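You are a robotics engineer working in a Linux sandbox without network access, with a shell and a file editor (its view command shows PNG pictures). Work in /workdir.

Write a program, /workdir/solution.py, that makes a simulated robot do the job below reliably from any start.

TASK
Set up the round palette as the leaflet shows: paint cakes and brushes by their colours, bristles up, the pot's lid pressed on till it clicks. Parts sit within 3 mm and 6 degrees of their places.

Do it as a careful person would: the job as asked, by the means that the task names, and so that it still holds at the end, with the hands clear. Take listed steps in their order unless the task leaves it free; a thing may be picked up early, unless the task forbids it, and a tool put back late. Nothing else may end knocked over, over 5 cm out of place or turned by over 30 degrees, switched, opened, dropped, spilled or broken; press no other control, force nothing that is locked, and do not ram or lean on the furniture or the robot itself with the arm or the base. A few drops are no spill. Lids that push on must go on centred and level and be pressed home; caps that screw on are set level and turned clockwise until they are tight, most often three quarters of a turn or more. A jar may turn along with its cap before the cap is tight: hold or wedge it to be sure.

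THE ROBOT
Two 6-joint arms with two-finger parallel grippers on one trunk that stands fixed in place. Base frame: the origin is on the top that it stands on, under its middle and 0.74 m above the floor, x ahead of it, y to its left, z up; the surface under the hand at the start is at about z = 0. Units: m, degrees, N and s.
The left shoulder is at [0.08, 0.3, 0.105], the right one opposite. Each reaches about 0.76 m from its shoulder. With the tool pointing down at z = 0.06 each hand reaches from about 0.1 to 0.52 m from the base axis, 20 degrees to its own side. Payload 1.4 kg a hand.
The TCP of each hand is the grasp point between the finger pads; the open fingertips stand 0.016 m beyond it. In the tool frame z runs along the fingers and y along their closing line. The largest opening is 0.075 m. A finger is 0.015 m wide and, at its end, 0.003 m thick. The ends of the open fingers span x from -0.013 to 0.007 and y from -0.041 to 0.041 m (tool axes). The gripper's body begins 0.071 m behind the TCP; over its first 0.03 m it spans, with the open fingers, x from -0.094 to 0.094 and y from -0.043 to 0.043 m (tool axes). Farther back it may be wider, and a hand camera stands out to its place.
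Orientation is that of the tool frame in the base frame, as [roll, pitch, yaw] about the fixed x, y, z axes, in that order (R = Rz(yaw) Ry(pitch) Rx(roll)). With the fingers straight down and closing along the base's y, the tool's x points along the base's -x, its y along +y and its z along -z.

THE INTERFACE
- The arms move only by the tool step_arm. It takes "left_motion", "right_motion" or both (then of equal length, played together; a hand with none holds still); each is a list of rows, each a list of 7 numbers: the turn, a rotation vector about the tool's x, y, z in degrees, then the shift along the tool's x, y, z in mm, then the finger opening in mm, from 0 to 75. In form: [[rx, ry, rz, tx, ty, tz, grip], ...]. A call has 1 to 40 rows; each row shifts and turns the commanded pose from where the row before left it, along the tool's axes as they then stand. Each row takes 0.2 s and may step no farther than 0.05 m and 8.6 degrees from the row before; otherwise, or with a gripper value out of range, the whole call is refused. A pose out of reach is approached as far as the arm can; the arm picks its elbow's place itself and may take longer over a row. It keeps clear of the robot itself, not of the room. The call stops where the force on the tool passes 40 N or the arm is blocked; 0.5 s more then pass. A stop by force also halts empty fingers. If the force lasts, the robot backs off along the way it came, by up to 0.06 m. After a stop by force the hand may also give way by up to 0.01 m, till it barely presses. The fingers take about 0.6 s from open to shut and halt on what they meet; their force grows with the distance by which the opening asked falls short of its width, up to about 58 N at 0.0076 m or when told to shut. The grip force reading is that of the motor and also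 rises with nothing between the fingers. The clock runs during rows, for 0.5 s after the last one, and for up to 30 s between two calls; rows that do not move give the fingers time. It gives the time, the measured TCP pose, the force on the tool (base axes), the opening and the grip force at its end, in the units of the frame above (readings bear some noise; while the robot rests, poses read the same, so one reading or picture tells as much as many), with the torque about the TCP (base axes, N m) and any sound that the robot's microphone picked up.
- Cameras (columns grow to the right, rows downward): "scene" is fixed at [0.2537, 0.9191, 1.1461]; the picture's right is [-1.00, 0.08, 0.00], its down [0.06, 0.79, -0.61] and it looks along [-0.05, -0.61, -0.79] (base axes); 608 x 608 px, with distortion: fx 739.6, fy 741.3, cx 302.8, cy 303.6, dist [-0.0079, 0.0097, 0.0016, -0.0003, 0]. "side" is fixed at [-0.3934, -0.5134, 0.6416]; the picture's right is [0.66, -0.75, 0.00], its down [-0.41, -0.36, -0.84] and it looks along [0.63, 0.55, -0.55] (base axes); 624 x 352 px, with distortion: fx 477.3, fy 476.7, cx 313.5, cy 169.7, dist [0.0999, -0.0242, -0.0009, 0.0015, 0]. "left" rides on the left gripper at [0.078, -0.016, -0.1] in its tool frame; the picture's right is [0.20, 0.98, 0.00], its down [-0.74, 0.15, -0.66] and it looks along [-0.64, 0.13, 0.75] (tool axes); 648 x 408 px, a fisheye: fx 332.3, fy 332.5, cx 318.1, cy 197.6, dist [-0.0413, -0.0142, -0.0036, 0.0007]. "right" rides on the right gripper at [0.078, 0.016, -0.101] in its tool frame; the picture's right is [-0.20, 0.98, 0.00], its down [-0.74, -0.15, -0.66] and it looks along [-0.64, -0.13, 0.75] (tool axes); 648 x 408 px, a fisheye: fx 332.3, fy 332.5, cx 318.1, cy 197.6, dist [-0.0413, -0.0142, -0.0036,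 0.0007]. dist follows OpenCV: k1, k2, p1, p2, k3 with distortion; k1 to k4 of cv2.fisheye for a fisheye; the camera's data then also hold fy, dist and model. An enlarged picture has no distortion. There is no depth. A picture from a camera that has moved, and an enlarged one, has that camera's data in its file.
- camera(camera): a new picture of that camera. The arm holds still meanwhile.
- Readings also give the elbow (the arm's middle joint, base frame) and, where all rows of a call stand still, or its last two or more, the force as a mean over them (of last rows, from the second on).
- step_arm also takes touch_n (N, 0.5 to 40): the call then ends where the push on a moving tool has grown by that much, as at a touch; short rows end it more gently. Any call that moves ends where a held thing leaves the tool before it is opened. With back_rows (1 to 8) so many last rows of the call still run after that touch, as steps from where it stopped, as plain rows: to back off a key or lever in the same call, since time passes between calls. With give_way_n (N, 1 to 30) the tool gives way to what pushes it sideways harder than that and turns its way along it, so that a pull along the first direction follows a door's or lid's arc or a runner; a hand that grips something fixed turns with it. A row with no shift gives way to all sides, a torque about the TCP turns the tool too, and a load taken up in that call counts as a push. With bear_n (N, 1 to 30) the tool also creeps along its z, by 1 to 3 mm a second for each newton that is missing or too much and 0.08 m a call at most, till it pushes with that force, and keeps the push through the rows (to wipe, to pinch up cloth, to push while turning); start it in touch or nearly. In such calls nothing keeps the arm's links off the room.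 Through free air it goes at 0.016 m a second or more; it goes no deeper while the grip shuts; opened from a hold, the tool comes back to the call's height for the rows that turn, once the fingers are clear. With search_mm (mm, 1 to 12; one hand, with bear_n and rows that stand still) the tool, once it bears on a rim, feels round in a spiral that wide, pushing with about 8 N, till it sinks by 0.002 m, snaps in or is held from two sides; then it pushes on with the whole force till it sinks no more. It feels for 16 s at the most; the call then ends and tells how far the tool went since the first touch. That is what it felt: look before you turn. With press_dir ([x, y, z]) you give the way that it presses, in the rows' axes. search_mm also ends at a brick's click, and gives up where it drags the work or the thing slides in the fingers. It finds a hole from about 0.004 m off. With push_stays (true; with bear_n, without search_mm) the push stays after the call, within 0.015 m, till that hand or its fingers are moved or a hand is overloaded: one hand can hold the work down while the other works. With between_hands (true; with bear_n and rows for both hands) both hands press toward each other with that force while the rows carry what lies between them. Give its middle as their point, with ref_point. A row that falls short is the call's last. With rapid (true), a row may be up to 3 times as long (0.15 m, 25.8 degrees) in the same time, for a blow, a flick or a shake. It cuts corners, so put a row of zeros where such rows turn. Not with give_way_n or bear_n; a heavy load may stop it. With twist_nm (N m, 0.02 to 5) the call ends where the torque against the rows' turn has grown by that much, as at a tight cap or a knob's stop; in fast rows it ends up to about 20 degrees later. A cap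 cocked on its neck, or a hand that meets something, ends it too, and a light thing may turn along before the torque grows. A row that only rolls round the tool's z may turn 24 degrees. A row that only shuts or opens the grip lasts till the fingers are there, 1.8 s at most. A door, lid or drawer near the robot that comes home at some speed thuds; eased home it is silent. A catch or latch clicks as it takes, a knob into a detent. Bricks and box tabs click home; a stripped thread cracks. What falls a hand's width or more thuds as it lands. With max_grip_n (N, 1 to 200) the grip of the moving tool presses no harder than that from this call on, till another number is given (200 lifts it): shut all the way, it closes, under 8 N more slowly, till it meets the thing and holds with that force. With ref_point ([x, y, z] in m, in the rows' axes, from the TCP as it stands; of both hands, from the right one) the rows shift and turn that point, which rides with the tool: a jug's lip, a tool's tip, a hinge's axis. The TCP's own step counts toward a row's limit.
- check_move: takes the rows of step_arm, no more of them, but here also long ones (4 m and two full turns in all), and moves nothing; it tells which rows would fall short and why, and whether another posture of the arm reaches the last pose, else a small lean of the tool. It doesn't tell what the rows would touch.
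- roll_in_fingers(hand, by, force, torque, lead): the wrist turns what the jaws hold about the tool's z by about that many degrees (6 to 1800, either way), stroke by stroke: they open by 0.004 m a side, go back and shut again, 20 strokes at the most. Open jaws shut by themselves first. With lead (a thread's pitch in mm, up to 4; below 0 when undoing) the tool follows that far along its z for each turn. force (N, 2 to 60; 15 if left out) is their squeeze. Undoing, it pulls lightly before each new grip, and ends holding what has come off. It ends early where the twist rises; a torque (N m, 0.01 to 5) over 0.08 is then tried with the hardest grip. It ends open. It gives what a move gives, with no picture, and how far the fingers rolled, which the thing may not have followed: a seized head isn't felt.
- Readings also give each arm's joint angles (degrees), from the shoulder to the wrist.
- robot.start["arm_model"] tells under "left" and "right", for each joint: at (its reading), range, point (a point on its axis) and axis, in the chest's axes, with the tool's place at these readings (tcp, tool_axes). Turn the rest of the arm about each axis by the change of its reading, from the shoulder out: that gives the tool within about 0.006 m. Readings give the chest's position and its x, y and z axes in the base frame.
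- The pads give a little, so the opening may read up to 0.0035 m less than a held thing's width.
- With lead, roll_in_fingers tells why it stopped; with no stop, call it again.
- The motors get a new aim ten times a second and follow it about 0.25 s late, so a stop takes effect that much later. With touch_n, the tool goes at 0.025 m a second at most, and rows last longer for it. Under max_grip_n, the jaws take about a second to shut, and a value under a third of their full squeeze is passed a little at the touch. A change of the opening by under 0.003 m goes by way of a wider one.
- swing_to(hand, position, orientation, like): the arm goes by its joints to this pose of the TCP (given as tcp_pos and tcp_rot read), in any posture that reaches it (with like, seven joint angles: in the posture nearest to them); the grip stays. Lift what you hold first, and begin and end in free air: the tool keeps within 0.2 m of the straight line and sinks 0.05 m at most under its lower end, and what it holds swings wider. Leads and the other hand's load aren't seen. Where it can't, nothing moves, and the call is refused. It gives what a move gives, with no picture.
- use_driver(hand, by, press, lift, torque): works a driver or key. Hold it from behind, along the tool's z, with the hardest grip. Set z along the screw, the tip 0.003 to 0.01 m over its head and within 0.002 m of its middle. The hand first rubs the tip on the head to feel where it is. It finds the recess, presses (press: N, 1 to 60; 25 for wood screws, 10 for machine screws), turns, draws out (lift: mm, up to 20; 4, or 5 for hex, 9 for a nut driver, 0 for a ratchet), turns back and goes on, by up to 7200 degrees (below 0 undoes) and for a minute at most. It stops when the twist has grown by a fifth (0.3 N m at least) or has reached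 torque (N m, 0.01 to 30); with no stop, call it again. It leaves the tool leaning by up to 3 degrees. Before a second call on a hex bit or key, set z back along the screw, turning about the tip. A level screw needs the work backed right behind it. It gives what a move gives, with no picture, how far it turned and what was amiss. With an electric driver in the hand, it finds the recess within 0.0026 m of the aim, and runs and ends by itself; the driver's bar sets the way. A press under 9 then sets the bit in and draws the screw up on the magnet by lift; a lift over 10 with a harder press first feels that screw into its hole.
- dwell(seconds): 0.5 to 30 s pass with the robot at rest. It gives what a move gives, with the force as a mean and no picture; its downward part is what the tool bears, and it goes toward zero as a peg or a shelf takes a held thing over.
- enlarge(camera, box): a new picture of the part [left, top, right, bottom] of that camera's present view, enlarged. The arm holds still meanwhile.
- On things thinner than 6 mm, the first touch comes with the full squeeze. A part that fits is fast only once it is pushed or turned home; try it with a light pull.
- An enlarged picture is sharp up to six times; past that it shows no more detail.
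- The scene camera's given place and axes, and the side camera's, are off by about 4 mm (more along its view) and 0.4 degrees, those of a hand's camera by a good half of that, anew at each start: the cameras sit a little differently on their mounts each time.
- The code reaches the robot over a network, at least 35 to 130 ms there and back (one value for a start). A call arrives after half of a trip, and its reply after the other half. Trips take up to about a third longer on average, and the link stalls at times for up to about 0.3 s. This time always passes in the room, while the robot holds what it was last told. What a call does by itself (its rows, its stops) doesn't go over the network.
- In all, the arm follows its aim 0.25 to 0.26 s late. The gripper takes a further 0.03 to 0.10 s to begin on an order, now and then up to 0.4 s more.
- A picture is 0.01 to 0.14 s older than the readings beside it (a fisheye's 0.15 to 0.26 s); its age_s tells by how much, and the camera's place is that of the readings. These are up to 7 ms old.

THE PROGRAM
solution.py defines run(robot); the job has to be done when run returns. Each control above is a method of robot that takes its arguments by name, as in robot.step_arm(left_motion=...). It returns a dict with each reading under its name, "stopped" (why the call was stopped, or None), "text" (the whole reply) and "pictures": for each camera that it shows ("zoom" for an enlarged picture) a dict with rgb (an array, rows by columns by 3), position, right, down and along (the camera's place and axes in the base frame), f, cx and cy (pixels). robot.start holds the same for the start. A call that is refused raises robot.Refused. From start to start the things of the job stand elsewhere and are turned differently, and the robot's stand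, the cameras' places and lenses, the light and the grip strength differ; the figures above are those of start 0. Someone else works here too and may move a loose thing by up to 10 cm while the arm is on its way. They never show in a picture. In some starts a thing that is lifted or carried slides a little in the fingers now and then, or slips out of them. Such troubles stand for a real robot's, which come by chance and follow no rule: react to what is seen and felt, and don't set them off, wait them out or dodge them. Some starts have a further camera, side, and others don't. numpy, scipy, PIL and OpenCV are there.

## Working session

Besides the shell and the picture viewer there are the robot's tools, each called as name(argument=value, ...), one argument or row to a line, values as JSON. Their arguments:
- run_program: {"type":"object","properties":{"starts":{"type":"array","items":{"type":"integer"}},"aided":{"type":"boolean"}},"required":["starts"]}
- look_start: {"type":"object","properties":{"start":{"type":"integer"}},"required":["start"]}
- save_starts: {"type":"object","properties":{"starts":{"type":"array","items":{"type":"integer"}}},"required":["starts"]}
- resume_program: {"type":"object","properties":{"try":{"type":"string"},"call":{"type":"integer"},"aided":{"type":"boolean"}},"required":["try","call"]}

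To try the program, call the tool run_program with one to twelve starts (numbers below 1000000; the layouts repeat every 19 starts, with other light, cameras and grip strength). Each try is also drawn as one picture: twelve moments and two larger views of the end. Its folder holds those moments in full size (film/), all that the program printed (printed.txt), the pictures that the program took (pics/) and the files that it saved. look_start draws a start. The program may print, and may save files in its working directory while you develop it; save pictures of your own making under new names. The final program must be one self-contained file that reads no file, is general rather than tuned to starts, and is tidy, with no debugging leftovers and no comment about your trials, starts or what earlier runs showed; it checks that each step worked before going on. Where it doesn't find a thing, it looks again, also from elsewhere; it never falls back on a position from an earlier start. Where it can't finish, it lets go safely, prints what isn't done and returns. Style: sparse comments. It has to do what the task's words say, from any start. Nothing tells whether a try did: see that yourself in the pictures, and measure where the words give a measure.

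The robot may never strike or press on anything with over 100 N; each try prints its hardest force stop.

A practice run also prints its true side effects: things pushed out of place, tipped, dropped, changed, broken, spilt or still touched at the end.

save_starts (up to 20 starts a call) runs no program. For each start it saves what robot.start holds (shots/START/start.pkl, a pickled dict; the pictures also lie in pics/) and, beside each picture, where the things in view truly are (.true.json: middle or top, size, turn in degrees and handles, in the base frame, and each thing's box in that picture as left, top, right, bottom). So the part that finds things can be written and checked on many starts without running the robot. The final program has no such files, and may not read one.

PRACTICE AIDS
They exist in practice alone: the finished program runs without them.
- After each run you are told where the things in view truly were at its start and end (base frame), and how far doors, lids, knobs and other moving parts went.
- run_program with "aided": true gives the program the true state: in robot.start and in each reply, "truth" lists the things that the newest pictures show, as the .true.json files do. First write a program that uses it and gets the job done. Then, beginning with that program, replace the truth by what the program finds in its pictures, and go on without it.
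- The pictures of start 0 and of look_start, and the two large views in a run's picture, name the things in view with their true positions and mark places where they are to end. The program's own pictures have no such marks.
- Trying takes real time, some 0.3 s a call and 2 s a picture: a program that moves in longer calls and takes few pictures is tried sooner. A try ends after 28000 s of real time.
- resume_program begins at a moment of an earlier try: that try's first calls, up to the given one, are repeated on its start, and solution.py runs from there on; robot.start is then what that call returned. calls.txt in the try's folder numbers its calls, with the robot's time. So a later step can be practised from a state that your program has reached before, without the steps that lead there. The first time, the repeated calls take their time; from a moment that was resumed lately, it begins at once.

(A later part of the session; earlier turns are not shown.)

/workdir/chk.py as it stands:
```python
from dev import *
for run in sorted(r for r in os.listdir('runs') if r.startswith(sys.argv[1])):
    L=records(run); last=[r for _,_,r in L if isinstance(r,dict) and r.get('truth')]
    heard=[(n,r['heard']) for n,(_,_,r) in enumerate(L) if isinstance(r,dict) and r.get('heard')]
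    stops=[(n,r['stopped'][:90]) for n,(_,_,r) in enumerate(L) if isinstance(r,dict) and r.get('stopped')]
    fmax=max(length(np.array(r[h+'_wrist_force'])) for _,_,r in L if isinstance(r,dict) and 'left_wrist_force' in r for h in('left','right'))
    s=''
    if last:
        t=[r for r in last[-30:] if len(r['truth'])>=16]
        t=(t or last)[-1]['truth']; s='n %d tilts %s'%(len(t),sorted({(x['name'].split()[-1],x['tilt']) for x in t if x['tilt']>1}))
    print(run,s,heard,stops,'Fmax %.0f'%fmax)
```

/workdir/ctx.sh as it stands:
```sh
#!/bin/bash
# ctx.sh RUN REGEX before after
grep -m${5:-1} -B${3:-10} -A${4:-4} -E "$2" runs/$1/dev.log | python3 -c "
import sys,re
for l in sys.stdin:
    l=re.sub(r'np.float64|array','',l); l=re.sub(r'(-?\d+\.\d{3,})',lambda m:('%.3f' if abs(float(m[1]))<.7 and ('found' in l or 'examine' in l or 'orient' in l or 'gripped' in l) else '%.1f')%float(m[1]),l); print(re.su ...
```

run_program(
  starts=[31,32,33,34,35,36,37,42,43,44,46,48],
  aided=true,
)

```text
start 31: the program ran to its end; ended at 978 s after 505 calls; force stops 0; side effects: none; picture: runs/014_start31/film.png
truly, at the start (base frame, m): paint cake middle [0.307, -0.328, 0.02], turned -71.0 degrees; paint cake middle [0.211, -0.343, 0.02], turned -21.0 degrees; paint cake middle [0.142, -0.243, 0.008], turned 15.0 degrees; paint cake middle [0.252, 0.308, 0.02], turned 160.0 degrees; paint cake middle [0.326, 0.368, 0.008], turned 1.0 degrees; paint cake middle [0.177, 0.109, 0.02], turned 146.0 degrees; paint cake middle [0.335, 0.134, 0.02], turned -144.0 degrees; paint cake middle [0.297, -0.277, 0.02], turned -90.0 degrees; paint cake middle [0.229, 0.16, 0.02], turned -90.0 degrees; paint cake middle [0.191, 0.225, 0.02], turned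 164.0 degrees; paint cake middle [0.273, 0.088, 0.02], turned -176.0 degrees; paint cake middle [0.324, 0.228, 0.02], turned 165.0 degrees; round brush middle [0.287, -0.452, 0.028], turned -90.0 degrees; round brush middle [0.287, -0.498, 0.028], turned -90.0 degrees; round brush middle [0.287, -0.406, 0.028], turned -90.0 degrees; rinsing pot middle [0.477, 0.095, 0.04], turned -164.0 degrees
truly, at the end (base frame, m): paint cake middle [0.292, 0.002, 0.032], turned 160.0 degrees; paint cake middle [0.343, 0.002, 0.032], turned -170.0 degrees; paint cake middle [0.386, -0.023, 0.032], turned 165.0 degrees; paint cake middle [0.412, -0.067, 0.032], turned -100.0 degrees; paint cake middle [0.412, -0.117, 0.032], turned -28.0 degrees; paint cake middle [0.386, -0.161, 0.032], turned -24.0 degrees; paint cake middle [0.342, -0.186, 0.032], turned -153.0 degrees; paint cake middle [0.291, -0.186, 0.032], turned -140.0 degrees; paint cake middle [0.248, -0.161, 0.032], turned 30.0 degrees; paint cake middle [0.222, -0.117, 0.032], turned -26.0 degrees; paint cake middle [0.223, -0.067, 0.032], turned 5.0 degrees; paint cake middle [0.248, -0.022, 0.032], turned -54.0 degrees; round brush middle [0.349, -0.144, 0.099], turned -17.0 degrees; round brush middle [0.318, -0.144, 0.099], turned -9.0 degrees; round brush middle [0.285, -0.144, 0.099], turned -85.0 degrees; rinsing pot middle [0.348, -0.078, 0.052], turned 176.0 degrees
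The palette is set up.
calls 505 t 978.0 real 1373 cpu 88

start 32: the program ran to its end; ended at 1178 s after 618 calls; force stops 0; side effects: none; picture: runs/014_start32/film.png
truly, at the start (base frame, m): paint cake middle [0.295, -0.443, 0.02], turned -90.0 degrees; paint cake middle [0.225, -0.461, 0.02], turned 164.0 degrees; paint cake middle [0.161, -0.39, 0.014], turned -46.0 degrees; paint cake middle [0.231, 0.259, 0.014], turned 38.0 degrees; paint cake middle [0.295, 0.258, 0.014], turned -59.0 degrees; paint cake middle [0.13, 0.0, 0.008], turned 42.0 degrees; paint cake middle [0.31, 0.076, 0.02], turned 149.0 degrees; paint cake middle [0.252, -0.384, 0.02], turned -22.0 degrees; paint cake middle [0.177, 0.086, 0.02], turned 45.0 degrees; paint cake middle [0.132, 0.186, 0.008], turned -9.0 degrees; paint cake middle [0.313, 0.004, 0.02], turned 30.0 degrees; paint cake middle [0.297, 0.128, 0.02], turned -90.0 degrees; round brush middle [0.287, -0.552, 0.028], turned -90.0 degrees; round brush middle [0.287, -0.598, 0.028], turned -90.0 degrees; round brush middle [0.287, -0.506, 0.028], turned -90.0 degrees; rinsing pot middle [0.38, 0.102, 0.04], turned -39.0 degrees
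truly, at the end (base frame, m): paint cake middle [0.292, -0.097, 0.032], turned -20.0 degrees; paint cake middle [0.342, -0.098, 0.032], turned 4.0 degrees; paint cake middle [0.387, -0.123, 0.032], turned 71.0 degrees; paint cake middle [0.411, -0.167, 0.032], turned 131.0 degrees; paint cake middle [0.412, -0.217, 0.032], turned 122.0 degrees; paint cake middle [0.386, -0.261, 0.032], turned -18.0 degrees; paint cake middle [0.342, -0.286, 0.032], turned -92.0 degrees; paint cake middle [0.292, -0.286, 0.032], turned -53.0 degrees; paint cake middle [0.248, -0.261, 0.032], turned 16.0 degrees; paint cake middle [0.223, -0.218, 0.032], turned -10.0 degrees; paint cake middle [0.222, -0.167, 0.032], turned 141.0 degrees; paint cake middle [0.248, -0.122, 0.032], turned -170.0 degrees; round brush middle [0.349, -0.244, 0.099], turned -18.0 degrees; round brush middle [0.317, -0.244, 0.099], turned -19.0 degrees; round brush middle [0.285, -0.244, 0.099], turned -120.0 degrees; rinsing pot middle [0.349, -0.177, 0.052], turned -47.0 degrees
purple cake: it has been moved
black cake: the hand would meet the arm's base
The palette is set up.
calls 618 t 1177.5 real 1593 cpu 128

start 33: the program ran to its end; ended at 1200 s after 635 calls; force stops 0; side effects: none; picture: runs/014_start33/film.png
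truly, at the start (base frame, m): paint cake middle [0.314, -0.448, 0.02], turned 142.0 degrees; paint cake middle [0.213, -0.449, 0.02], turned 48.0 degrees; paint cake middle [0.129, -0.414, 0.008], turned 139.0 degrees; paint cake middle [0.132, 0.205, 0.008], turned -15.0 degrees; paint cake middle [0.318, 0.232, 0.02], turned 175.0 degrees; paint cake middle [0.177, -0.03, 0.02], turned 179.0 degrees; paint cake middle [0.313, 0.067, 0.02], turned -91.0 degrees; paint cake middle [0.297, -0.377, 0.02], turned -90.0 degrees; paint cake middle [0.223, 0.042, 0.02], turned 120.0 degrees; paint cake middle [0.156, 0.114, 0.015], turned -89.0 degrees; paint cake middle [0.296, -0.005, 0.02], turned -90.0 degrees; paint cake middle [0.304, 0.146, 0.02], turned -180.0 degrees; round brush middle [0.287, -0.552, 0.028], turned -90.0 degrees; round brush middle [0.287, -0.598, 0.028], turned -90.0 degrees; round brush middle [0.287, -0.506, 0.028], turned -90.0 degrees; rinsing pot middle [0.399, 0.064, 0.04], turned 107.0 degrees
truly, at the end (base frame, m): paint cake middle [0.292, -0.098, 0.032], turned -148.0 degrees; paint cake middle [0.343, -0.097, 0.032], turned -102.0 degrees; paint cake middle [0.387, -0.123, 0.032], turned -101.0 degrees; paint cake middle [0.412, -0.166, 0.032], turned -67.0 degrees; paint cake middle [0.412, -0.218, 0.032], turned -106.0 degrees; paint cake middle [0.386, -0.261, 0.032], turned -142.0 degrees; paint cake middle [0.343, -0.286, 0.032], turned 19.0 degrees; paint cake middle [0.292, -0.286, 0.032], turned -70.0 degrees; paint cake middle [0.248, -0.261, 0.032], turned 101.0 degrees; paint cake middle [0.222, -0.218, 0.032], turned 2.0 degrees; paint cake middle [0.222, -0.167, 0.032], turned 180.0 degrees; paint cake middle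 [0.248, -0.123, 0.032], turned 140.0 degrees; round brush middle [0.349, -0.244, 0.099], turned -30.0 degrees; round brush middle [0.317, -0.244, 0.099], turned -21.0 degrees; round brush middle [0.285, -0.244, 0.099], turned -101.0 degrees; rinsing pot middle [0.349, -0.177, 0.052], turned 95.0 degrees
pink cake: it did not go in
lid: it has been moved
The palette is set up.
calls 635 t 1199.5 real 1627 cpu 123

start 34: the program ran to its end; ended at 1013 s after 562 calls; force stops 0; side effects: none; picture: runs/014_start34/film.png
truly, at the start (base frame, m): paint cake middle [0.295, -0.443, 0.02], turned -90.0 degrees; paint cake middle [0.229, -0.443, 0.02], turned -90.0 degrees; paint cake middle [0.226, -0.378, 0.02], turned -90.0 degrees; paint cake middle [0.163, 0.19, 0.015], turned 129.0 degrees; paint cake middle [0.308, 0.219, 0.02], turned 56.0 degrees; paint cake middle [0.189, -0.028, 0.02], turned 35.0 degrees; paint cake middle [0.245, 0.054, 0.02], turned 126.0 degrees; paint cake middle [0.344, -0.42, 0.02], turned -94.0 degrees; paint cake middle [0.178, 0.043, 0.02], turned 7.0 degrees; paint cake middle [0.182, 0.091, 0.02], turned 15.0 degrees; paint cake middle [0.339, -0.001, 0.02], turned 98.0 degrees; paint cake middle [0.254, 0.135, 0.02], turned -95.0 degrees; round brush middle [0.287, -0.552, 0.028], turned -90.0 degrees; round brush middle [0.287, -0.598, 0.028], turned -90.0 degrees; round brush middle [0.287, -0.506, 0.028], turned -90.0 degrees; rinsing pot middle [0.381, 0.058, 0.04], turned -173.0 degrees
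truly, at the end (base frame, m): paint cake middle [0.291, -0.097, 0.032], turned -100.0 degrees; paint cake middle [0.342, -0.098, 0.032], turned 120.0 degrees; paint cake middle [0.386, -0.123, 0.032], turned -33.0 degrees; paint cake middle [0.411, -0.167, 0.032], turned 67.0 degrees; paint cake middle [0.412, -0.217, 0.032], turned 125.0 degrees; paint cake middle [0.386, -0.261, 0.032], turned 64.0 degrees; paint cake middle [0.342, -0.286, 0.032], turned 66.0 degrees; paint cake middle [0.292, -0.286, 0.032], turned 106.0 degrees; paint cake middle [0.248, -0.261, 0.032], turned -34.0 degrees; paint cake middle [0.222, -0.218, 0.032], turned -6.0 degrees; paint cake middle [0.222, -0.166, 0.032], turned 17.0 degrees; paint cake middle [0.248, -0.122, 0.032], turned 55.0 degrees; round brush middle [0.349, -0.244, 0.099], turned -13.0 degrees; round brush middle [0.317, -0.245, 0.099], turned -20.0 degrees; round brush middle [0.285, -0.244, 0.099], turned -106.0 degrees; rinsing pot middle [0.349, -0.179, 0.052], turned 177.0 degrees
red cake: it has been moved
The palette is set up.
calls 562 t 1013.4 real 1460 cpu 108

start 35: the program ran to its end; ended at 1023 s after 548 calls; force stops 0; side effects: none; picture: runs/014_start35/film.png
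truly, at the start (base frame, m): paint cake middle [0.319, -0.361, 0.02], turned 158.0 degrees; paint cake middle [0.151, -0.347, 0.008], turned 129.0 degrees; paint cake middle [0.222, -0.296, 0.02], turned -143.0 degrees; paint cake middle [0.246, 0.366, 0.008], turned -179.0 degrees; paint cake middle [0.418, 0.316, 0.02], turned 61.0 degrees; paint cake middle [0.198, 0.102, 0.02], turned 53.0 degrees; paint cake middle [0.312, 0.138, 0.02], turned -4.0 degrees; paint cake middle [0.298, -0.254, 0.02], turned 167.0 degrees; paint cake middle [0.229, 0.16, 0.02], turned -90.0 degrees; paint cake middle [0.266, 0.272, 0.02], turned -98.0 degrees; paint cake middle [0.296, 0.095, 0.02], turned -90.0 degrees; paint cake middle [0.332, 0.229, 0.02], turned -148.0 degrees; round brush middle [0.287, -0.452, 0.028], turned -90.0 degrees; round brush middle [0.287, -0.498, 0.028], turned -90.0 degrees; round brush middle [0.287, -0.406, 0.028], turned -90.0 degrees; rinsing pot middle [0.482, 0.094, 0.04], turned -14.0 degrees
truly, at the end (base frame, m): paint cake middle [0.292, 0.003, 0.032], turned -123.0 degrees; paint cake middle [0.343, 0.002, 0.032], turned -121.0 degrees; paint cake middle [0.387, -0.023, 0.032], turned 46.0 degrees; paint cake middle [0.412, -0.067, 0.032], turned -97.0 degrees; paint cake middle [0.411, -0.117, 0.032], turned 21.0 degrees; paint cake middle [0.386, -0.162, 0.032], turned 83.0 degrees; paint cake middle [0.342, -0.187, 0.032], turned 15.0 degrees; paint cake middle [0.292, -0.187, 0.032], turned 107.0 degrees; paint cake middle [0.247, -0.161, 0.032], turned -110.0 degrees; paint cake middle [0.223, -0.118, 0.032], turned 52.0 degrees; paint cake middle [0.223, -0.066, 0.032], turned 69.0 degrees; paint cake middle [0.248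, -0.023, 0.032], turned 161.0 degrees; round brush middle [0.349, -0.144, 0.099], turned -20.0 degrees; round brush middle [0.318, -0.144, 0.099], turned -20.0 degrees; round brush middle [0.284, -0.144, 0.099], turned -88.0 degrees; rinsing pot middle [0.349, -0.077, 0.052], turned -34.0 degrees
orange cake: the hand would meet the arm's base
orange cake: the fingers did not get round it
pot: it has been moved
The palette is set up.
calls 548 t 1022.6 real 1448 cpu 102

start 36: the program ran to its end; ended at 1021 s after 542 calls; force stops 0; side effects: none; picture: runs/014_start36/film.png
truly, at the start (base frame, m): paint cake middle [0.295, -0.343, 0.02], turned -90.0 degrees; paint cake middle [0.229, -0.343, 0.02], turned -90.0 degrees; paint cake middle [0.142, -0.31, 0.008], turned 149.0 degrees; paint cake middle [0.162, 0.266, 0.015], turned -19.0 degrees; paint cake middle [0.266, 0.359, 0.014], turned -14.0 degrees; paint cake middle [0.152, 0.067, 0.008], turned -123.0 degrees; paint cake middle [0.306, 0.154, 0.02], turned -4.0 degrees; paint cake middle [0.297, -0.277, 0.02], turned -90.0 degrees; paint cake middle [0.133, 0.181, 0.008], turned 115.0 degrees; paint cake middle [0.238, 0.242, 0.02], turned -67.0 degrees; paint cake middle [0.296, 0.095, 0.02], turned -90.0 degrees; paint cake middle [0.297, 0.228, 0.02], turned -90.0 degrees; round brush middle [0.287, -0.452, 0.028], turned -90.0 degrees; round brush middle [0.287, -0.498, 0.028], turned -90.0 degrees; round brush middle [0.287, -0.406, 0.028], turned -90.0 degrees; rinsing pot middle [0.403, 0.164, 0.04], turned 52.0 degrees
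truly, at the end (base frame, m): paint cake middle [0.293, 0.004, 0.032], turned -30.0 degrees; paint cake middle [0.343, 0.004, 0.032], turned -21.0 degrees; paint cake middle [0.387, -0.021, 0.032], turned -11.0 degrees; paint cake middle [0.412, -0.065, 0.032], turned -14.0 degrees; paint cake middle [0.413, -0.116, 0.032], turned 173.0 degrees; paint cake middle [0.387, -0.16, 0.032], turned -104.0 degrees; paint cake middle [0.343, -0.185, 0.032], turned 27.0 degrees; paint cake middle [0.293, -0.186, 0.032], turned -130.0 degrees; paint cake middle [0.249, -0.161, 0.032], turned 23.0 degrees; paint cake middle [0.223, -0.116, 0.032], turned 92.0 degrees; paint cake middle [0.223, -0.065, 0.032], turned -120.0 degrees; paint cake middle [0.249, -0.021, 0.032], turned 90.0 degrees; round brush middle [0.35, -0.143, 0.099], turned -19.0 degrees; round brush middle [0.318, -0.142, 0.099], turned -22.0 degrees; round brush middle [0.286, -0.143, 0.099], turned -107.0 degrees; rinsing pot middle [0.349, -0.076, 0.052], turned 23.0 degrees
The palette is set up.
calls 542 t 1020.3 real 1478 cpu 112

start 37: the program ran to its end; ended at 973 s after 509 calls; force stops 0; side effects: none; picture: runs/014_start37/film.png
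truly, at the start (base frame, m): paint cake middle [0.295, -0.343, 0.02], turned -90.0 degrees; paint cake middle [0.241, -0.325, 0.02], turned 145.0 degrees; paint cake middle [0.238, -0.264, 0.02], turned 138.0 degrees; paint cake middle [0.179, 0.26, 0.02], turned 9.0 degrees; paint cake middle [0.33, 0.319, 0.02], turned -159.0 degrees; paint cake middle [0.226, 0.094, 0.02], turned -90.0 degrees; paint cake middle [0.293, 0.14, 0.02], turned 165.0 degrees; paint cake middle [0.317, -0.255, 0.02], turned -8.0 degrees; paint cake middle [0.152, 0.12, 0.008], turned 179.0 degrees; paint cake middle [0.183, 0.187, 0.02], turned 175.0 degrees; paint cake middle [0.319, 0.073, 0.02], turned 131.0 degrees; paint cake middle [0.297, 0.228, 0.02], turned -90.0 degrees; round brush middle [0.287, -0.452, 0.028], turned -90.0 degrees; round brush middle [0.287, -0.498, 0.028], turned -90.0 degrees; round brush middle [0.287, -0.406, 0.028], turned -90.0 degrees; rinsing pot middle [0.406, 0.171, 0.04], turned 154.0 degrees
truly, at the end (base frame, m): paint cake middle [0.292, 0.003, 0.032], turned -20.0 degrees; paint cake middle [0.343, 0.002, 0.032], turned -34.0 degrees; paint cake middle [0.386, -0.023, 0.032], turned -151.0 degrees; paint cake middle [0.412, -0.066, 0.032], turned -171.0 degrees; paint cake middle [0.412, -0.117, 0.032], turned 101.0 degrees; paint cake middle [0.386, -0.161, 0.032], turned 99.0 degrees; paint cake middle [0.342, -0.186, 0.032], turned -74.0 degrees; paint cake middle [0.292, -0.186, 0.032], turned 3.0 degrees; paint cake middle [0.248, -0.161, 0.032], turned 138.0 degrees; paint cake middle [0.223, -0.117, 0.032], turned -5.0 degrees; paint cake middle [0.222, -0.066, 0.032], turned -70.0 degrees; paint cake middle [0.248, -0.022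, 0.032], turned 51.0 degrees; round brush middle [0.349, -0.144, 0.099], turned -14.0 degrees; round brush middle [0.317, -0.144, 0.099], turned -22.0 degrees; round brush middle [0.285, -0.144, 0.099], turned -100.0 degrees; rinsing pot middle [0.35, -0.078, 0.052], turned 125.0 degrees
The palette is set up.
calls 509 t 973.2 real 1409 cpu 95

start 42: the program ran to its end; ended at 1207 s after 630 calls; force stops 0; side effects: none; picture: runs/014_start42/film.png
truly, at the start (base frame, m): paint cake middle [0.295, -0.343, 0.02], turned -90.0 degrees; paint cake middle [0.192, -0.326, 0.02], turned 26.0 degrees; paint cake middle [0.226, -0.278, 0.02], turned -90.0 degrees; paint cake middle [0.154, 0.338, 0.015], turned -92.0 degrees; paint cake middle [0.247, 0.285, 0.02], turned 165.0 degrees; paint cake middle [0.139, 0.079, 0.008], turned -179.0 degrees; paint cake middle [0.328, 0.162, 0.02], turned -123.0 degrees; paint cake middle [0.291, -0.293, 0.02], turned 100.0 degrees; paint cake middle [0.142, 0.17, 0.008], turned 104.0 degrees; paint cake middle [0.149, 0.264, 0.008], turned -42.0 degrees; paint cake middle [0.318, 0.108, 0.02], turned -114.0 degrees; paint cake middle [0.297, 0.228, 0.02], turned -90.0 degrees; round brush middle [0.287, -0.452, 0.028], turned -90.0 degrees; round brush middle [0.287, -0.498, 0.028], turned -90.0 degrees; round brush middle [0.287, -0.406, 0.028], turned -90.0 degrees; rinsing pot middle [0.407, 0.128, 0.04], turned -90.0 degrees
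truly, at the end (base frame, m): paint cake middle [0.292, 0.003, 0.032], turned 140.0 degrees; paint cake middle [0.343, 0.004, 0.032], turned -45.0 degrees; paint cake middle [0.387, -0.022, 0.032], turned -10.0 degrees; paint cake middle [0.412, -0.066, 0.032], turned 40.0 degrees; paint cake middle [0.413, -0.117, 0.032], turned 175.0 degrees; paint cake middle [0.387, -0.161, 0.032], turned -158.0 degrees; paint cake middle [0.343, -0.187, 0.032], turned -93.0 degrees; paint cake middle [0.292, -0.186, 0.032], turned 90.0 degrees; paint cake middle [0.248, -0.161, 0.032], turned 14.0 degrees; paint cake middle [0.223, -0.116, 0.032], turned 118.0 degrees; paint cake middle [0.223, -0.066, 0.032], turned -123.0 degrees; paint cake middle [0.248, -0.022, 0.032], turned 61.0 degrees; round brush middle [0.349, -0.144, 0.099], turned -12.0 degrees; round brush middle [0.317, -0.144, 0.099], turned -8.0 degrees; round brush middle [0.285, -0.143, 0.099], turned -100.0 degrees; rinsing pot middle [0.35, -0.078, 0.052], turned 101.0 degrees
orange cake: it has been moved
pot: it cannot be set in as it is held
The palette is set up.
calls 630 t 1206.9 real 1593 cpu 119

start 43: the program ran to its end; ended at 1039 s after 580 calls; force stops 0; side effects: none; picture: runs/014_start43/film.png
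truly, at the start (base frame, m): paint cake middle [0.337, -0.438, 0.02], turned 89.0 degrees; paint cake middle [0.153, -0.436, 0.015], turned -96.0 degrees; paint cake middle [0.259, -0.377, 0.02], turned 105.0 degrees; paint cake middle [0.223, 0.226, 0.02], turned 72.0 degrees; paint cake middle [0.282, 0.234, 0.02], turned -67.0 degrees; paint cake middle [0.186, -0.02, 0.02], turned -162.0 degrees; paint cake middle [0.286, 0.059, 0.02], turned -146.0 degrees; paint cake middle [0.313, -0.378, 0.02], turned -93.0 degrees; paint cake middle [0.219, 0.084, 0.02], turned 85.0 degrees; paint cake middle [0.225, 0.129, 0.02], turned -90.0 degrees; paint cake middle [0.307, -0.029, 0.02], turned -90.0 degrees; paint cake middle [0.277, 0.178, 0.02], turned 132.0 degrees; round brush middle [0.287, -0.552, 0.028], turned -90.0 degrees; round brush middle [0.287, -0.598, 0.028], turned -90.0 degrees; round brush middle [0.287, -0.506, 0.028], turned -90.0 degrees; rinsing pot middle [0.45, 0.021, 0.04], turned -153.0 degrees
truly, at the end (base frame, m): paint cake middle [0.292, -0.098, 0.032], turned -161.0 degrees; paint cake middle [0.343, -0.098, 0.032], turned -3.0 degrees; paint cake middle [0.386, -0.123, 0.032], turned -164.0 degrees; paint cake middle [0.411, -0.167, 0.032], turned 22.0 degrees; paint cake middle [0.411, -0.218, 0.032], turned -17.0 degrees; paint cake middle [0.386, -0.261, 0.032], turned -132.0 degrees; paint cake middle [0.342, -0.286, 0.032], turned 174.0 degrees; paint cake middle [0.292, -0.287, 0.032], turned -73.0 degrees; paint cake middle [0.248, -0.261, 0.032], turned -145.0 degrees; paint cake middle [0.222, -0.218, 0.032], turned -90.0 degrees; paint cake middle [0.222, -0.166, 0.032], turned -169.0 degrees; paint cake middle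 [0.248, -0.123, 0.032], turned 132.0 degrees; round brush middle [0.349, -0.244, 0.099], turned -21.0 degrees; round brush middle [0.317, -0.245, 0.099], turned -20.0 degrees; round brush middle [0.284, -0.244, 0.099], turned -114.0 degrees; rinsing pot middle [0.35, -0.178, 0.052], turned -153.0 degrees
The palette is set up.
calls 580 t 1039.4 real 1492 cpu 102

start 44: the program ran to its end; ended at 971 s after 528 calls; force stops 0; side effects: none; picture: runs/014_start44/film.png
truly, at the start (base frame, m): paint cake middle [0.295, -0.343, 0.02], turned -90.0 degrees; paint cake middle [0.229, -0.343, 0.02], turned -90.0 degrees; paint cake middle [0.2, -0.295, 0.02], turned 72.0 degrees; paint cake middle [0.208, 0.271, 0.02], turned -128.0 degrees; paint cake middle [0.307, 0.345, 0.02], turned -137.0 degrees; paint cake middle [0.128, 0.067, 0.008], turned -98.0 degrees; paint cake middle [0.32, 0.167, 0.02], turned -141.0 degrees; paint cake middle [0.345, -0.313, 0.02], turned 2.0 degrees; paint cake middle [0.148, 0.196, 0.008], turned -92.0 degrees; paint cake middle [0.131, 0.247, 0.008], turned -101.0 degrees; paint cake middle [0.296, 0.095, 0.02], turned -90.0 degrees; paint cake middle [0.297, 0.228, 0.02], turned -90.0 degrees; round brush middle [0.287, -0.452, 0.028], turned -90.0 degrees; round brush middle [0.287, -0.498, 0.028], turned -90.0 degrees; round brush middle [0.287, -0.406, 0.028], turned -90.0 degrees; rinsing pot middle [0.378, 0.083, 0.04], turned -101.0 degrees
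truly, at the end (base frame, m): paint cake middle [0.292, 0.002, 0.032], turned 10.0 degrees; paint cake middle [0.343, 0.002, 0.032], turned 140.0 degrees; paint cake middle [0.387, -0.023, 0.032], turned -88.0 degrees; paint cake middle [0.412, -0.066, 0.032], turned 162.0 degrees; paint cake middle [0.411, -0.118, 0.032], turned -148.0 degrees; paint cake middle [0.386, -0.161, 0.032], turned -79.0 degrees; paint cake middle [0.342, -0.187, 0.032], turned -101.0 degrees; paint cake middle [0.292, -0.186, 0.032], turned -168.0 degrees; paint cake middle [0.247, -0.162, 0.032], turned -24.0 degrees; paint cake middle [0.222, -0.117, 0.032], turned 68.0 degrees; paint cake middle [0.223, -0.066, 0.032], turned -100.0 degrees; paint cake middle [0.247, -0.022, 0.032], turned 70.0 degrees; round brush middle [0.349, -0.145, 0.099], turned -6.0 degrees; round brush middle [0.317, -0.145, 0.099], turned -3.0 degrees; round brush middle [0.285, -0.143, 0.099], turned -98.0 degrees; rinsing pot middle [0.348, -0.078, 0.052], turned -111.0 degrees
The palette is set up.
calls 528 t 971.1 real 1375 cpu 90

start 46: the program ran to its end; ended at 1020 s after 548 calls; force stops 0; side effects: none; picture: runs/014_start46/film.png
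truly, at the start (base frame, m): paint cake middle [0.307, -0.423, 0.02], turned 101.0 degrees; paint cake middle [0.162, -0.423, 0.015], turned 168.0 degrees; paint cake middle [0.149, -0.319, 0.008], turned 151.0 degrees; paint cake middle [0.186, 0.2, 0.02], turned -151.0 degrees; paint cake middle [0.264, 0.265, 0.015], turned -3.0 degrees; paint cake middle [0.222, 0.015, 0.02], turned -64.0 degrees; paint cake middle [0.251, 0.063, 0.02], turned -91.0 degrees; paint cake middle [0.284, -0.357, 0.02], turned 28.0 degrees; paint cake middle [0.126, 0.099, 0.008], turned -74.0 degrees; paint cake middle [0.128, 0.155, 0.008], turned -173.0 degrees; paint cake middle [0.296, -0.005, 0.02], turned -90.0 degrees; paint cake middle [0.316, 0.15, 0.02], turned 139.0 degrees; round brush middle [0.287, -0.552, 0.028], turned -90.0 degrees; round brush middle [0.287, -0.598, 0.028], turned -90.0 degrees; round brush middle [0.287, -0.506, 0.028], turned -90.0 degrees; rinsing pot middle [0.407, 0.028, 0.04], turned -90.0 degrees
truly, at the end (base frame, m): paint cake middle [0.292, -0.097, 0.032], turned -169.0 degrees; paint cake middle [0.343, -0.098, 0.032], turned -59.0 degrees; paint cake middle [0.386, -0.123, 0.032], turned -29.0 degrees; paint cake middle [0.411, -0.167, 0.032], turned 139.0 degrees; paint cake middle [0.412, -0.218, 0.032], turned 122.0 degrees; paint cake middle [0.386, -0.261, 0.032], turned 135.0 degrees; paint cake middle [0.343, -0.286, 0.032], turned -140.0 degrees; paint cake middle [0.292, -0.286, 0.032], turned -2.0 degrees; paint cake middle [0.248, -0.261, 0.032], turned -114.0 degrees; paint cake middle [0.222, -0.218, 0.032], turned 86.0 degrees; paint cake middle [0.222, -0.167, 0.032], turned 179.0 degrees; paint cake middle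 [0.247, -0.123, 0.032], turned 109.0 degrees; round brush middle [0.349, -0.244, 0.099], turned -30.0 degrees; round brush middle [0.317, -0.244, 0.099], turned -28.0 degrees; round brush middle [0.285, -0.244, 0.099], turned -121.0 degrees; rinsing pot middle [0.349, -0.179, 0.052], turned -89.0 degrees
red cake: the fingers did not get round it
The palette is set up.
calls 548 t 1019.8 real 1473 cpu 120

start 48: the program ran to its end; ended at 976 s after 554 calls; force stops 0; side effects: none; picture: runs/014_start48/film.png
truly, at the start (base frame, m): paint cake middle [0.329, -0.349, 0.02], turned -119.0 degrees; paint cake middle [0.199, -0.371, 0.02], turned 5.0 degrees; paint cake middle [0.241, -0.256, 0.02], turned 100.0 degrees; paint cake middle [0.188, 0.32, 0.02], turned 162.0 degrees; paint cake middle [0.27, 0.332, 0.02], turned 59.0 degrees; paint cake middle [0.137, 0.077, 0.008], turned -115.0 degrees; paint cake middle [0.31, 0.143, 0.02], turned 65.0 degrees; paint cake middle [0.297, -0.277, 0.02], turned -90.0 degrees; paint cake middle [0.238, 0.114, 0.02], turned -111.0 degrees; paint cake middle [0.228, 0.211, 0.02], turned 83.0 degrees; paint cake middle [0.315, 0.07, 0.02], turned -104.0 degrees; paint cake middle [0.314, 0.233, 0.02], turned -59.0 degrees; round brush middle [0.287, -0.452, 0.028], turned -90.0 degrees; round brush middle [0.287, -0.498, 0.028], turned -90.0 degrees; round brush middle [0.287, -0.406, 0.028], turned -90.0 degrees; rinsing pot middle [0.407, 0.128, 0.04], turned -90.0 degrees
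truly, at the end (base frame, m): paint cake middle [0.292, 0.003, 0.032], turned -49.0 degrees; paint cake middle [0.343, 0.003, 0.032], turned -155.0 degrees; paint cake middle [0.387, -0.023, 0.032], turned -90.0 degrees; paint cake middle [0.412, -0.067, 0.032], turned -57.0 degrees; paint cake middle [0.412, -0.117, 0.032], turned 60.0 degrees; paint cake middle [0.386, -0.161, 0.032], turned -155.0 degrees; paint cake middle [0.343, -0.187, 0.032], turned 96.0 degrees; paint cake middle [0.292, -0.186, 0.032], turned -90.0 degrees; paint cake middle [0.248, -0.161, 0.032], turned -122.0 degrees; paint cake middle [0.222, -0.118, 0.032], turned -107.0 degrees; paint cake middle [0.223, -0.066, 0.032], turned -163.0 degrees; paint cake middle [0.248, -0.023, 0.032], turned 61.0 degrees; round brush middle [0.349, -0.145, 0.099], turned 0.0 degrees; round brush middle [0.317, -0.144, 0.099], turned -120.0 degrees; round brush middle [0.285, -0.145, 0.099], turned -90.0 degrees; rinsing pot middle [0.349, -0.077, 0.052], turned -110.0 degrees
yellow brush: it cannot be set in as it is held
The palette is set up.
calls 554 t 976.2 real 1436 cpu 104
```

```bash
cd /workdir; python3 chk.py 014; ./ctx.sh 014_start33 "SETBACK pink" 52 3 | grep -v "palette" | head -30; ./ctx.sh 014_start35 "SETBACK orange" 5 8; ./ctx.sh 014_start42 "SETBACK pot" 10 1;  ./ctx.sh 014_start48 "SETBACK yellow" 10 1; ./ctx.sh 014_start46 "SETBACK red" 6 1
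```

```text
014_start31 n 16 tilts [] [(402, 'snap')] [] Fmax 15
014_start32 n 16 tilts [] [(499, 'snap')] [] Fmax 16
014_start33 n 16 tilts [] [(531, 'snap')] [] Fmax 15
014_start34 n 16 tilts [] [(462, 'snap')] [] Fmax 13
014_start35 n 16 tilts [] [(441, 'snap')] [] Fmax 19
014_start36 n 16 tilts [] [(448, 'snap')] [] Fmax 16
014_start37 n 16 tilts [] [(401, 'snap')] [] Fmax 14
014_start42 n 16 tilts [] [(519, 'snap')] [] Fmax 15
014_start43 n 16 tilts [] [(482, 'snap')] [] Fmax 13
014_start44 n 16 tilts [] [(424, 'snap')] [] Fmax 12
014_start46 n 16 tilts [] [(451, 'snap')] [] Fmax 22
014_start48 n 16 tilts [] [(424, 'snap')] [] Fmax 12
 held 0.87 [1.6 0.4 -1.4 0.0 -0.2 0.0] 0.0
 off [-0.9 -0.3 11.6] call 99
 lower -0.7 [-1.4 -0.1 2.4] [-2.4 -0.4 5.5]
 held 0.77 [-0.5 -0.1 0.3 -0.0 0.5 0.0] 0.0
 off [-2.8 0.2 10.1] call 102
 held 0.86 [-0.0 0.2 -0.1 -0.0 -0.2 0.0] 0.0
 off [-0.3 0.1 12.3] call 104
 lower -0.7 [-0.4 -0.6 2.7] [-4.9 -2.2 10.2]
 held 0.76 [0.3 -0.1 0.0 0.0 -0.1 -0.0 ] 0.0
 off [4.3 -0.1 8.3 ] call 107
 held 0.90 [0.0 0.4 -0.2 -0.0 -0.2 0.0] 0.0
 off [0.6 0.4 12.1] call 109
 lower -0.7 [0.1 -0.5 2.3] [-2.8 -0.3 8.3]
 held 0.80 [0.0 -0.3 -0.2 0.1 0.7 -0.1] 0.0
 off [-2.6 -2.6 9.6] call 112
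 held 0.86 [0.1 0.2 0.4 0.0 -0.1 -0.0] 0.0
 off [0.5 -0.1 12.4] call 114
 lower -0.7 [-1.0 0.5 2.2] [-4.7 -3.2 9.1]
 held 0.76 [0.1 -0.4 -0.4 0.0 0.0 -0.0] 0.0
 off [0.1 4.2 8.4] call 117
 held 0.88 [-0.1 0.2 -0.2 0.0 -0.1 -0.0] 0.0
 off [-0.5 -0.2 11.5] call 119
 lower -0.7 [-0.8 -0.0 3.1] [-3. -0.2 8.1]
 held 0.76 [-0.0 0.1 0.4 0.0 0.2 -0.0] 0.0
 off [-4.6 -3.2 7.6 ] call 122
 held 0.97 [-0.3 -0.0 0.4 -0.0 0.1 0.0] 0.0
 off [2.1 0.4 13.4] call 124
 held 0.90 [0.3 0.0 -0.2 0.0 -0.2 -0.0 ] 0.0
 off [-1.7 -0.5 9.9] call 126
 held 0.90 [0.2 -0.1 -0.1 -0.0 -0.1 0.0] 0.0
 lower -0.7 [0.6 0.4 -1.1 ] [-1.7 -2.3 -1.1]
 palette 0.94 217 [-0.2 -0.1 0.6 -0.1 0.1 0.0]
 seated red cake 0.93 38 [0.5 0.1 -0.2] tilt 0.4 colour 0.5 call 114
===== orange cake call 114 cost 64 ('right', True, 0.0, ([6., -16., 147., 61., 10., -35.]), ([62., 30., 87., 59., 17., -89.]))
TEXT call 115 ["right hand out of reach, approached as far as the arm can: row 20 (row 20: the arm would meet the robot's body; short by 0.0 m and 0.0
SETBACK orange cake the hand would meet the arm's base call 115
===== orange cake call 116 cost 79 ('right', True, 0.0, ([-56., -11., 143., 61., -7., 21.]), ([62., 30., 87., 59., 17., -89.]))
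 confirm orange cake 0.88 colour 0.3 [0.4 -0.4 -0.1] 0.1
 confirm orange cake 0.89 colour 0.6 [-0.4 -0.5 0.0] 0.1
 lower 5.6 [0.1 0.8 6.4] [0.4 0.7 1.4]
 lower -0.0 [0.5 0.9 3.9] [-1.5 -6.7 15.3]
SETBACK orange cake the fingers did not get round it call 122
 examine orange cake 0.86 colour 0.4 [0.145 -0.353 0.008] 0.0
===== orange cake call 127 cost 99 ('right', True, 0.0, ([5., -16., 147., 61., 10., -35.]), ([62., 30., 87., 59., 17., -89.]))
 seated dish 0.85 66 [-0.4 -0.4 -0.3] tilt 0.6 colour 1.5 call 436
===== pot call 436 cost 25 ('left', True, 0.1, ([-36., 23., 91., 63., -5., 94.]), ([-60., 40., 61., 74., -4., 109.]))
 confirm pot 0.82 colour 0.5 [-0.1 -0.2 -0.3] 0.1
 confirm pot 0.74 colour 0.8 [-0.2 -0.1 0.1] 0.2
 lower 15.6 [-0.3 0.2 16.4] [0.3 -1. 0.4]
 lower 7.4 [-1.0 0.3 5.8] [-0.2 0. -0.3]
 lower -0.0 [0.4 0.2 1.2] [-0.1 -0.4 1.7]
 gripped 0.049 [0.155 -0.151 -0.150] [1.1 -1. 0.1]
 held 0.78 [0.7 1.0 -0.6 -0.1 0.3 -0.0] 0.0
 check palette 0.84 114 [-0.0 0.0 0.0]
SETBACK pot it cannot be set in as it is held call 449
 held 0.72 [0.7 -1.2 0.7 0.1 0.2 0.0] 0.0
 seated blue brush 0.67 29 [0.1 -1.6 0.3] tilt 1.5 colour 1.0 call 457
 examine yellow brush 0.85 colour 0.5 [0.278 -0.489 0.028 ] 90.0
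===== yellow brush call 462 cost 76 ('right', True, 0.0, ([-28., 27., 97., 72., 17., -26.]), ([3., -14., 152., -4., -62., -37.]))
 confirm yellow brush 0.91 colour 0.4 [-1.2 -0.1 0.3] 0.3
 confirm yellow brush 0.93 colour 0.3 [-0.4 0.1 0.4] 0.2
 lower 7.5 [0.4 0.5 6.5 ] [-1.8 0.2 0.7]
 lower -0.0 [-1.0 -0.2 -0.1] [-1. -0.3 0.7]
 gripped 0.011 [-0.7 -0.188 -0.252] [0.2 0.1 0.4]
 held 0.93 [-0.2 0.1 0.0 -0.0 -0.0 0.0] 0.0
 check palette 0.96 254 [-0.0 -0.0 -0.0]
SETBACK yellow brush it cannot be set in as it is held call 473
 held 0.88 [-0.6 0.4 0.5 0.0 -0.2 -0.0] 0.0
 seated pink cake 0.79 31 [-0.6 -0.4 0.1] tilt 1.3 colour 0.5 call 97
===== red cake call 97 cost 38 ('right', True, 0.0, ([-26., -23., 147., 62., -2., 25.]), ([38., 23., 96., 62., 6., -91.]))
 confirm red cake 0.93 colour 0.3 [-0.1 -0.7 -0.3] 0.1
 confirm red cake 0.91 colour 0.3 [-0.1 0.0 -0.1] 0.1
 lower 7.5 [-0.6 0.5 8.2] [0.1 -0.8 -0.6]
 lower -0.0 [-0.7 0.7 3.1] [1.3 -4.3 21.5]
SETBACK red cake the fingers did not get round it call 103
 examine red cake 0.94 colour 0.1 [0.150 -0.328 0.008] 0.0
```

View /workdir/runs/014_start42/film.png

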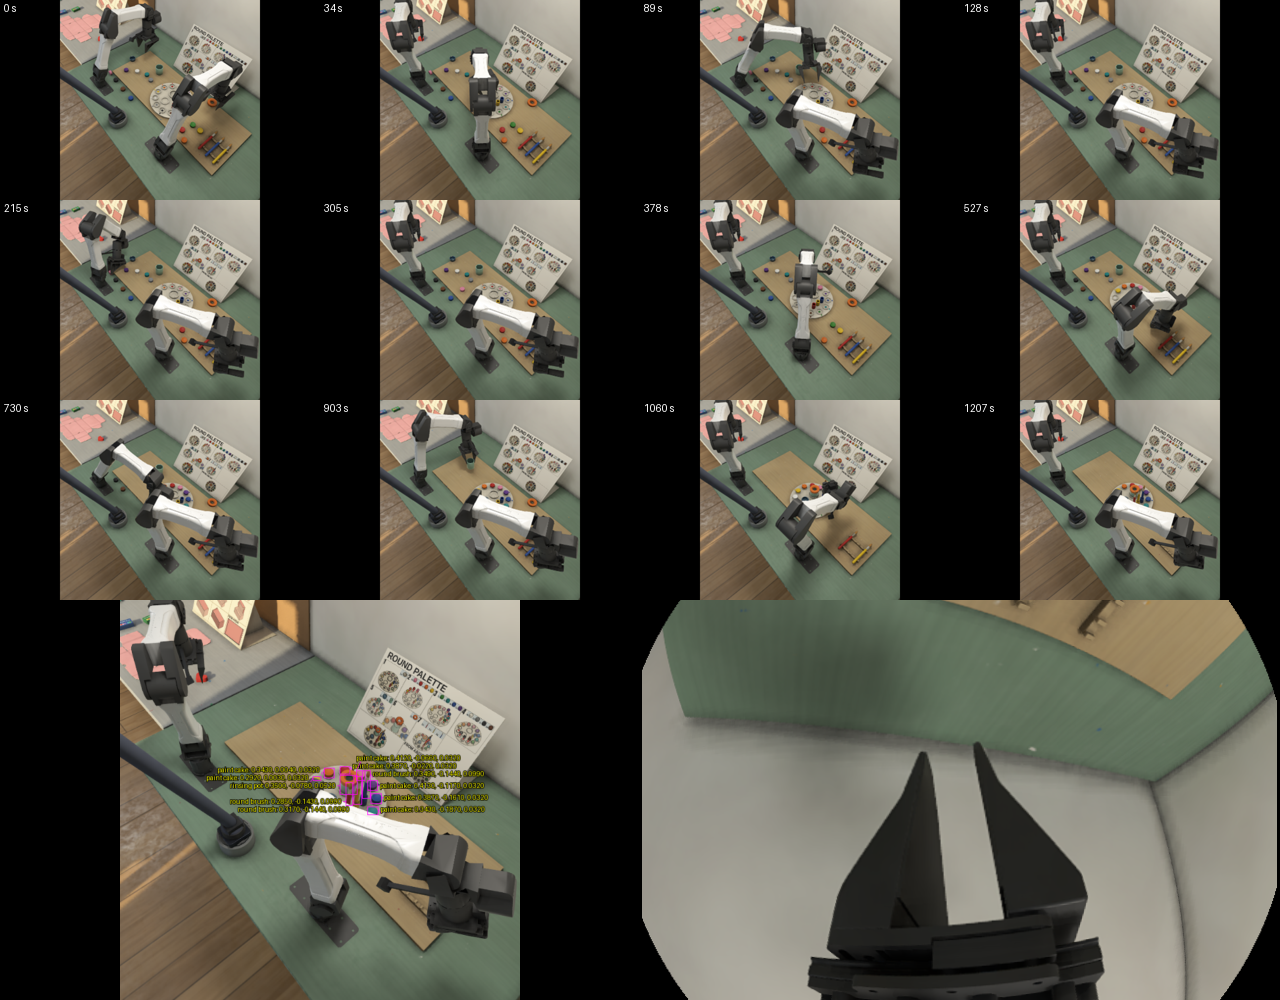

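```bash
cd /workdir && cat build.sh && wc -l src/* && ls
```

```text
#!/bin/bash
# build.sh [final | extra.py ...]
cd /workdir
if [ "$1" = final ]; then cat src/*.py | grep -vE '^\s*dbg\(' > solution.py; else cat src/*.py "$@" devwrap.py > solution.py; fi
python3 -m py_compile solution.py && wc -l solution.py
   204 src/a_base.py
   176 src/b_vision.py
   176 src/c_shapes.py
   282 src/d_arm.py
   161 src/e_room.py
   215 src/f_plan.py
   220 src/f_sight.py
   241 src/f_spot.py
   484 src/g_job.py
  2159 total
__pycache__
bound.pkl
build.sh
chk.py
ctx.sh
dev.py
devwrap.py
e1.py
e2.py
e3.py
e4.py
e5.py
e6.py
ed.py
ex1.py
ex2.py
ex3.py
ex4.py
ex5.py
lg.sh
mont.py
off.py
old
pics
pics.py
runs
shots
solution.py
src
start0
t1.py
t10.py
t11.py
t12.py
t13.py
t14.py
t15.py
t16.py
t17.py
t18.py
t19.py
t2.py
t20.py
t3.py
t4.py
t5.py
t6.py
t7.py
t8.py
t9.py
tips.pkl
tl.py
v
world.py
```

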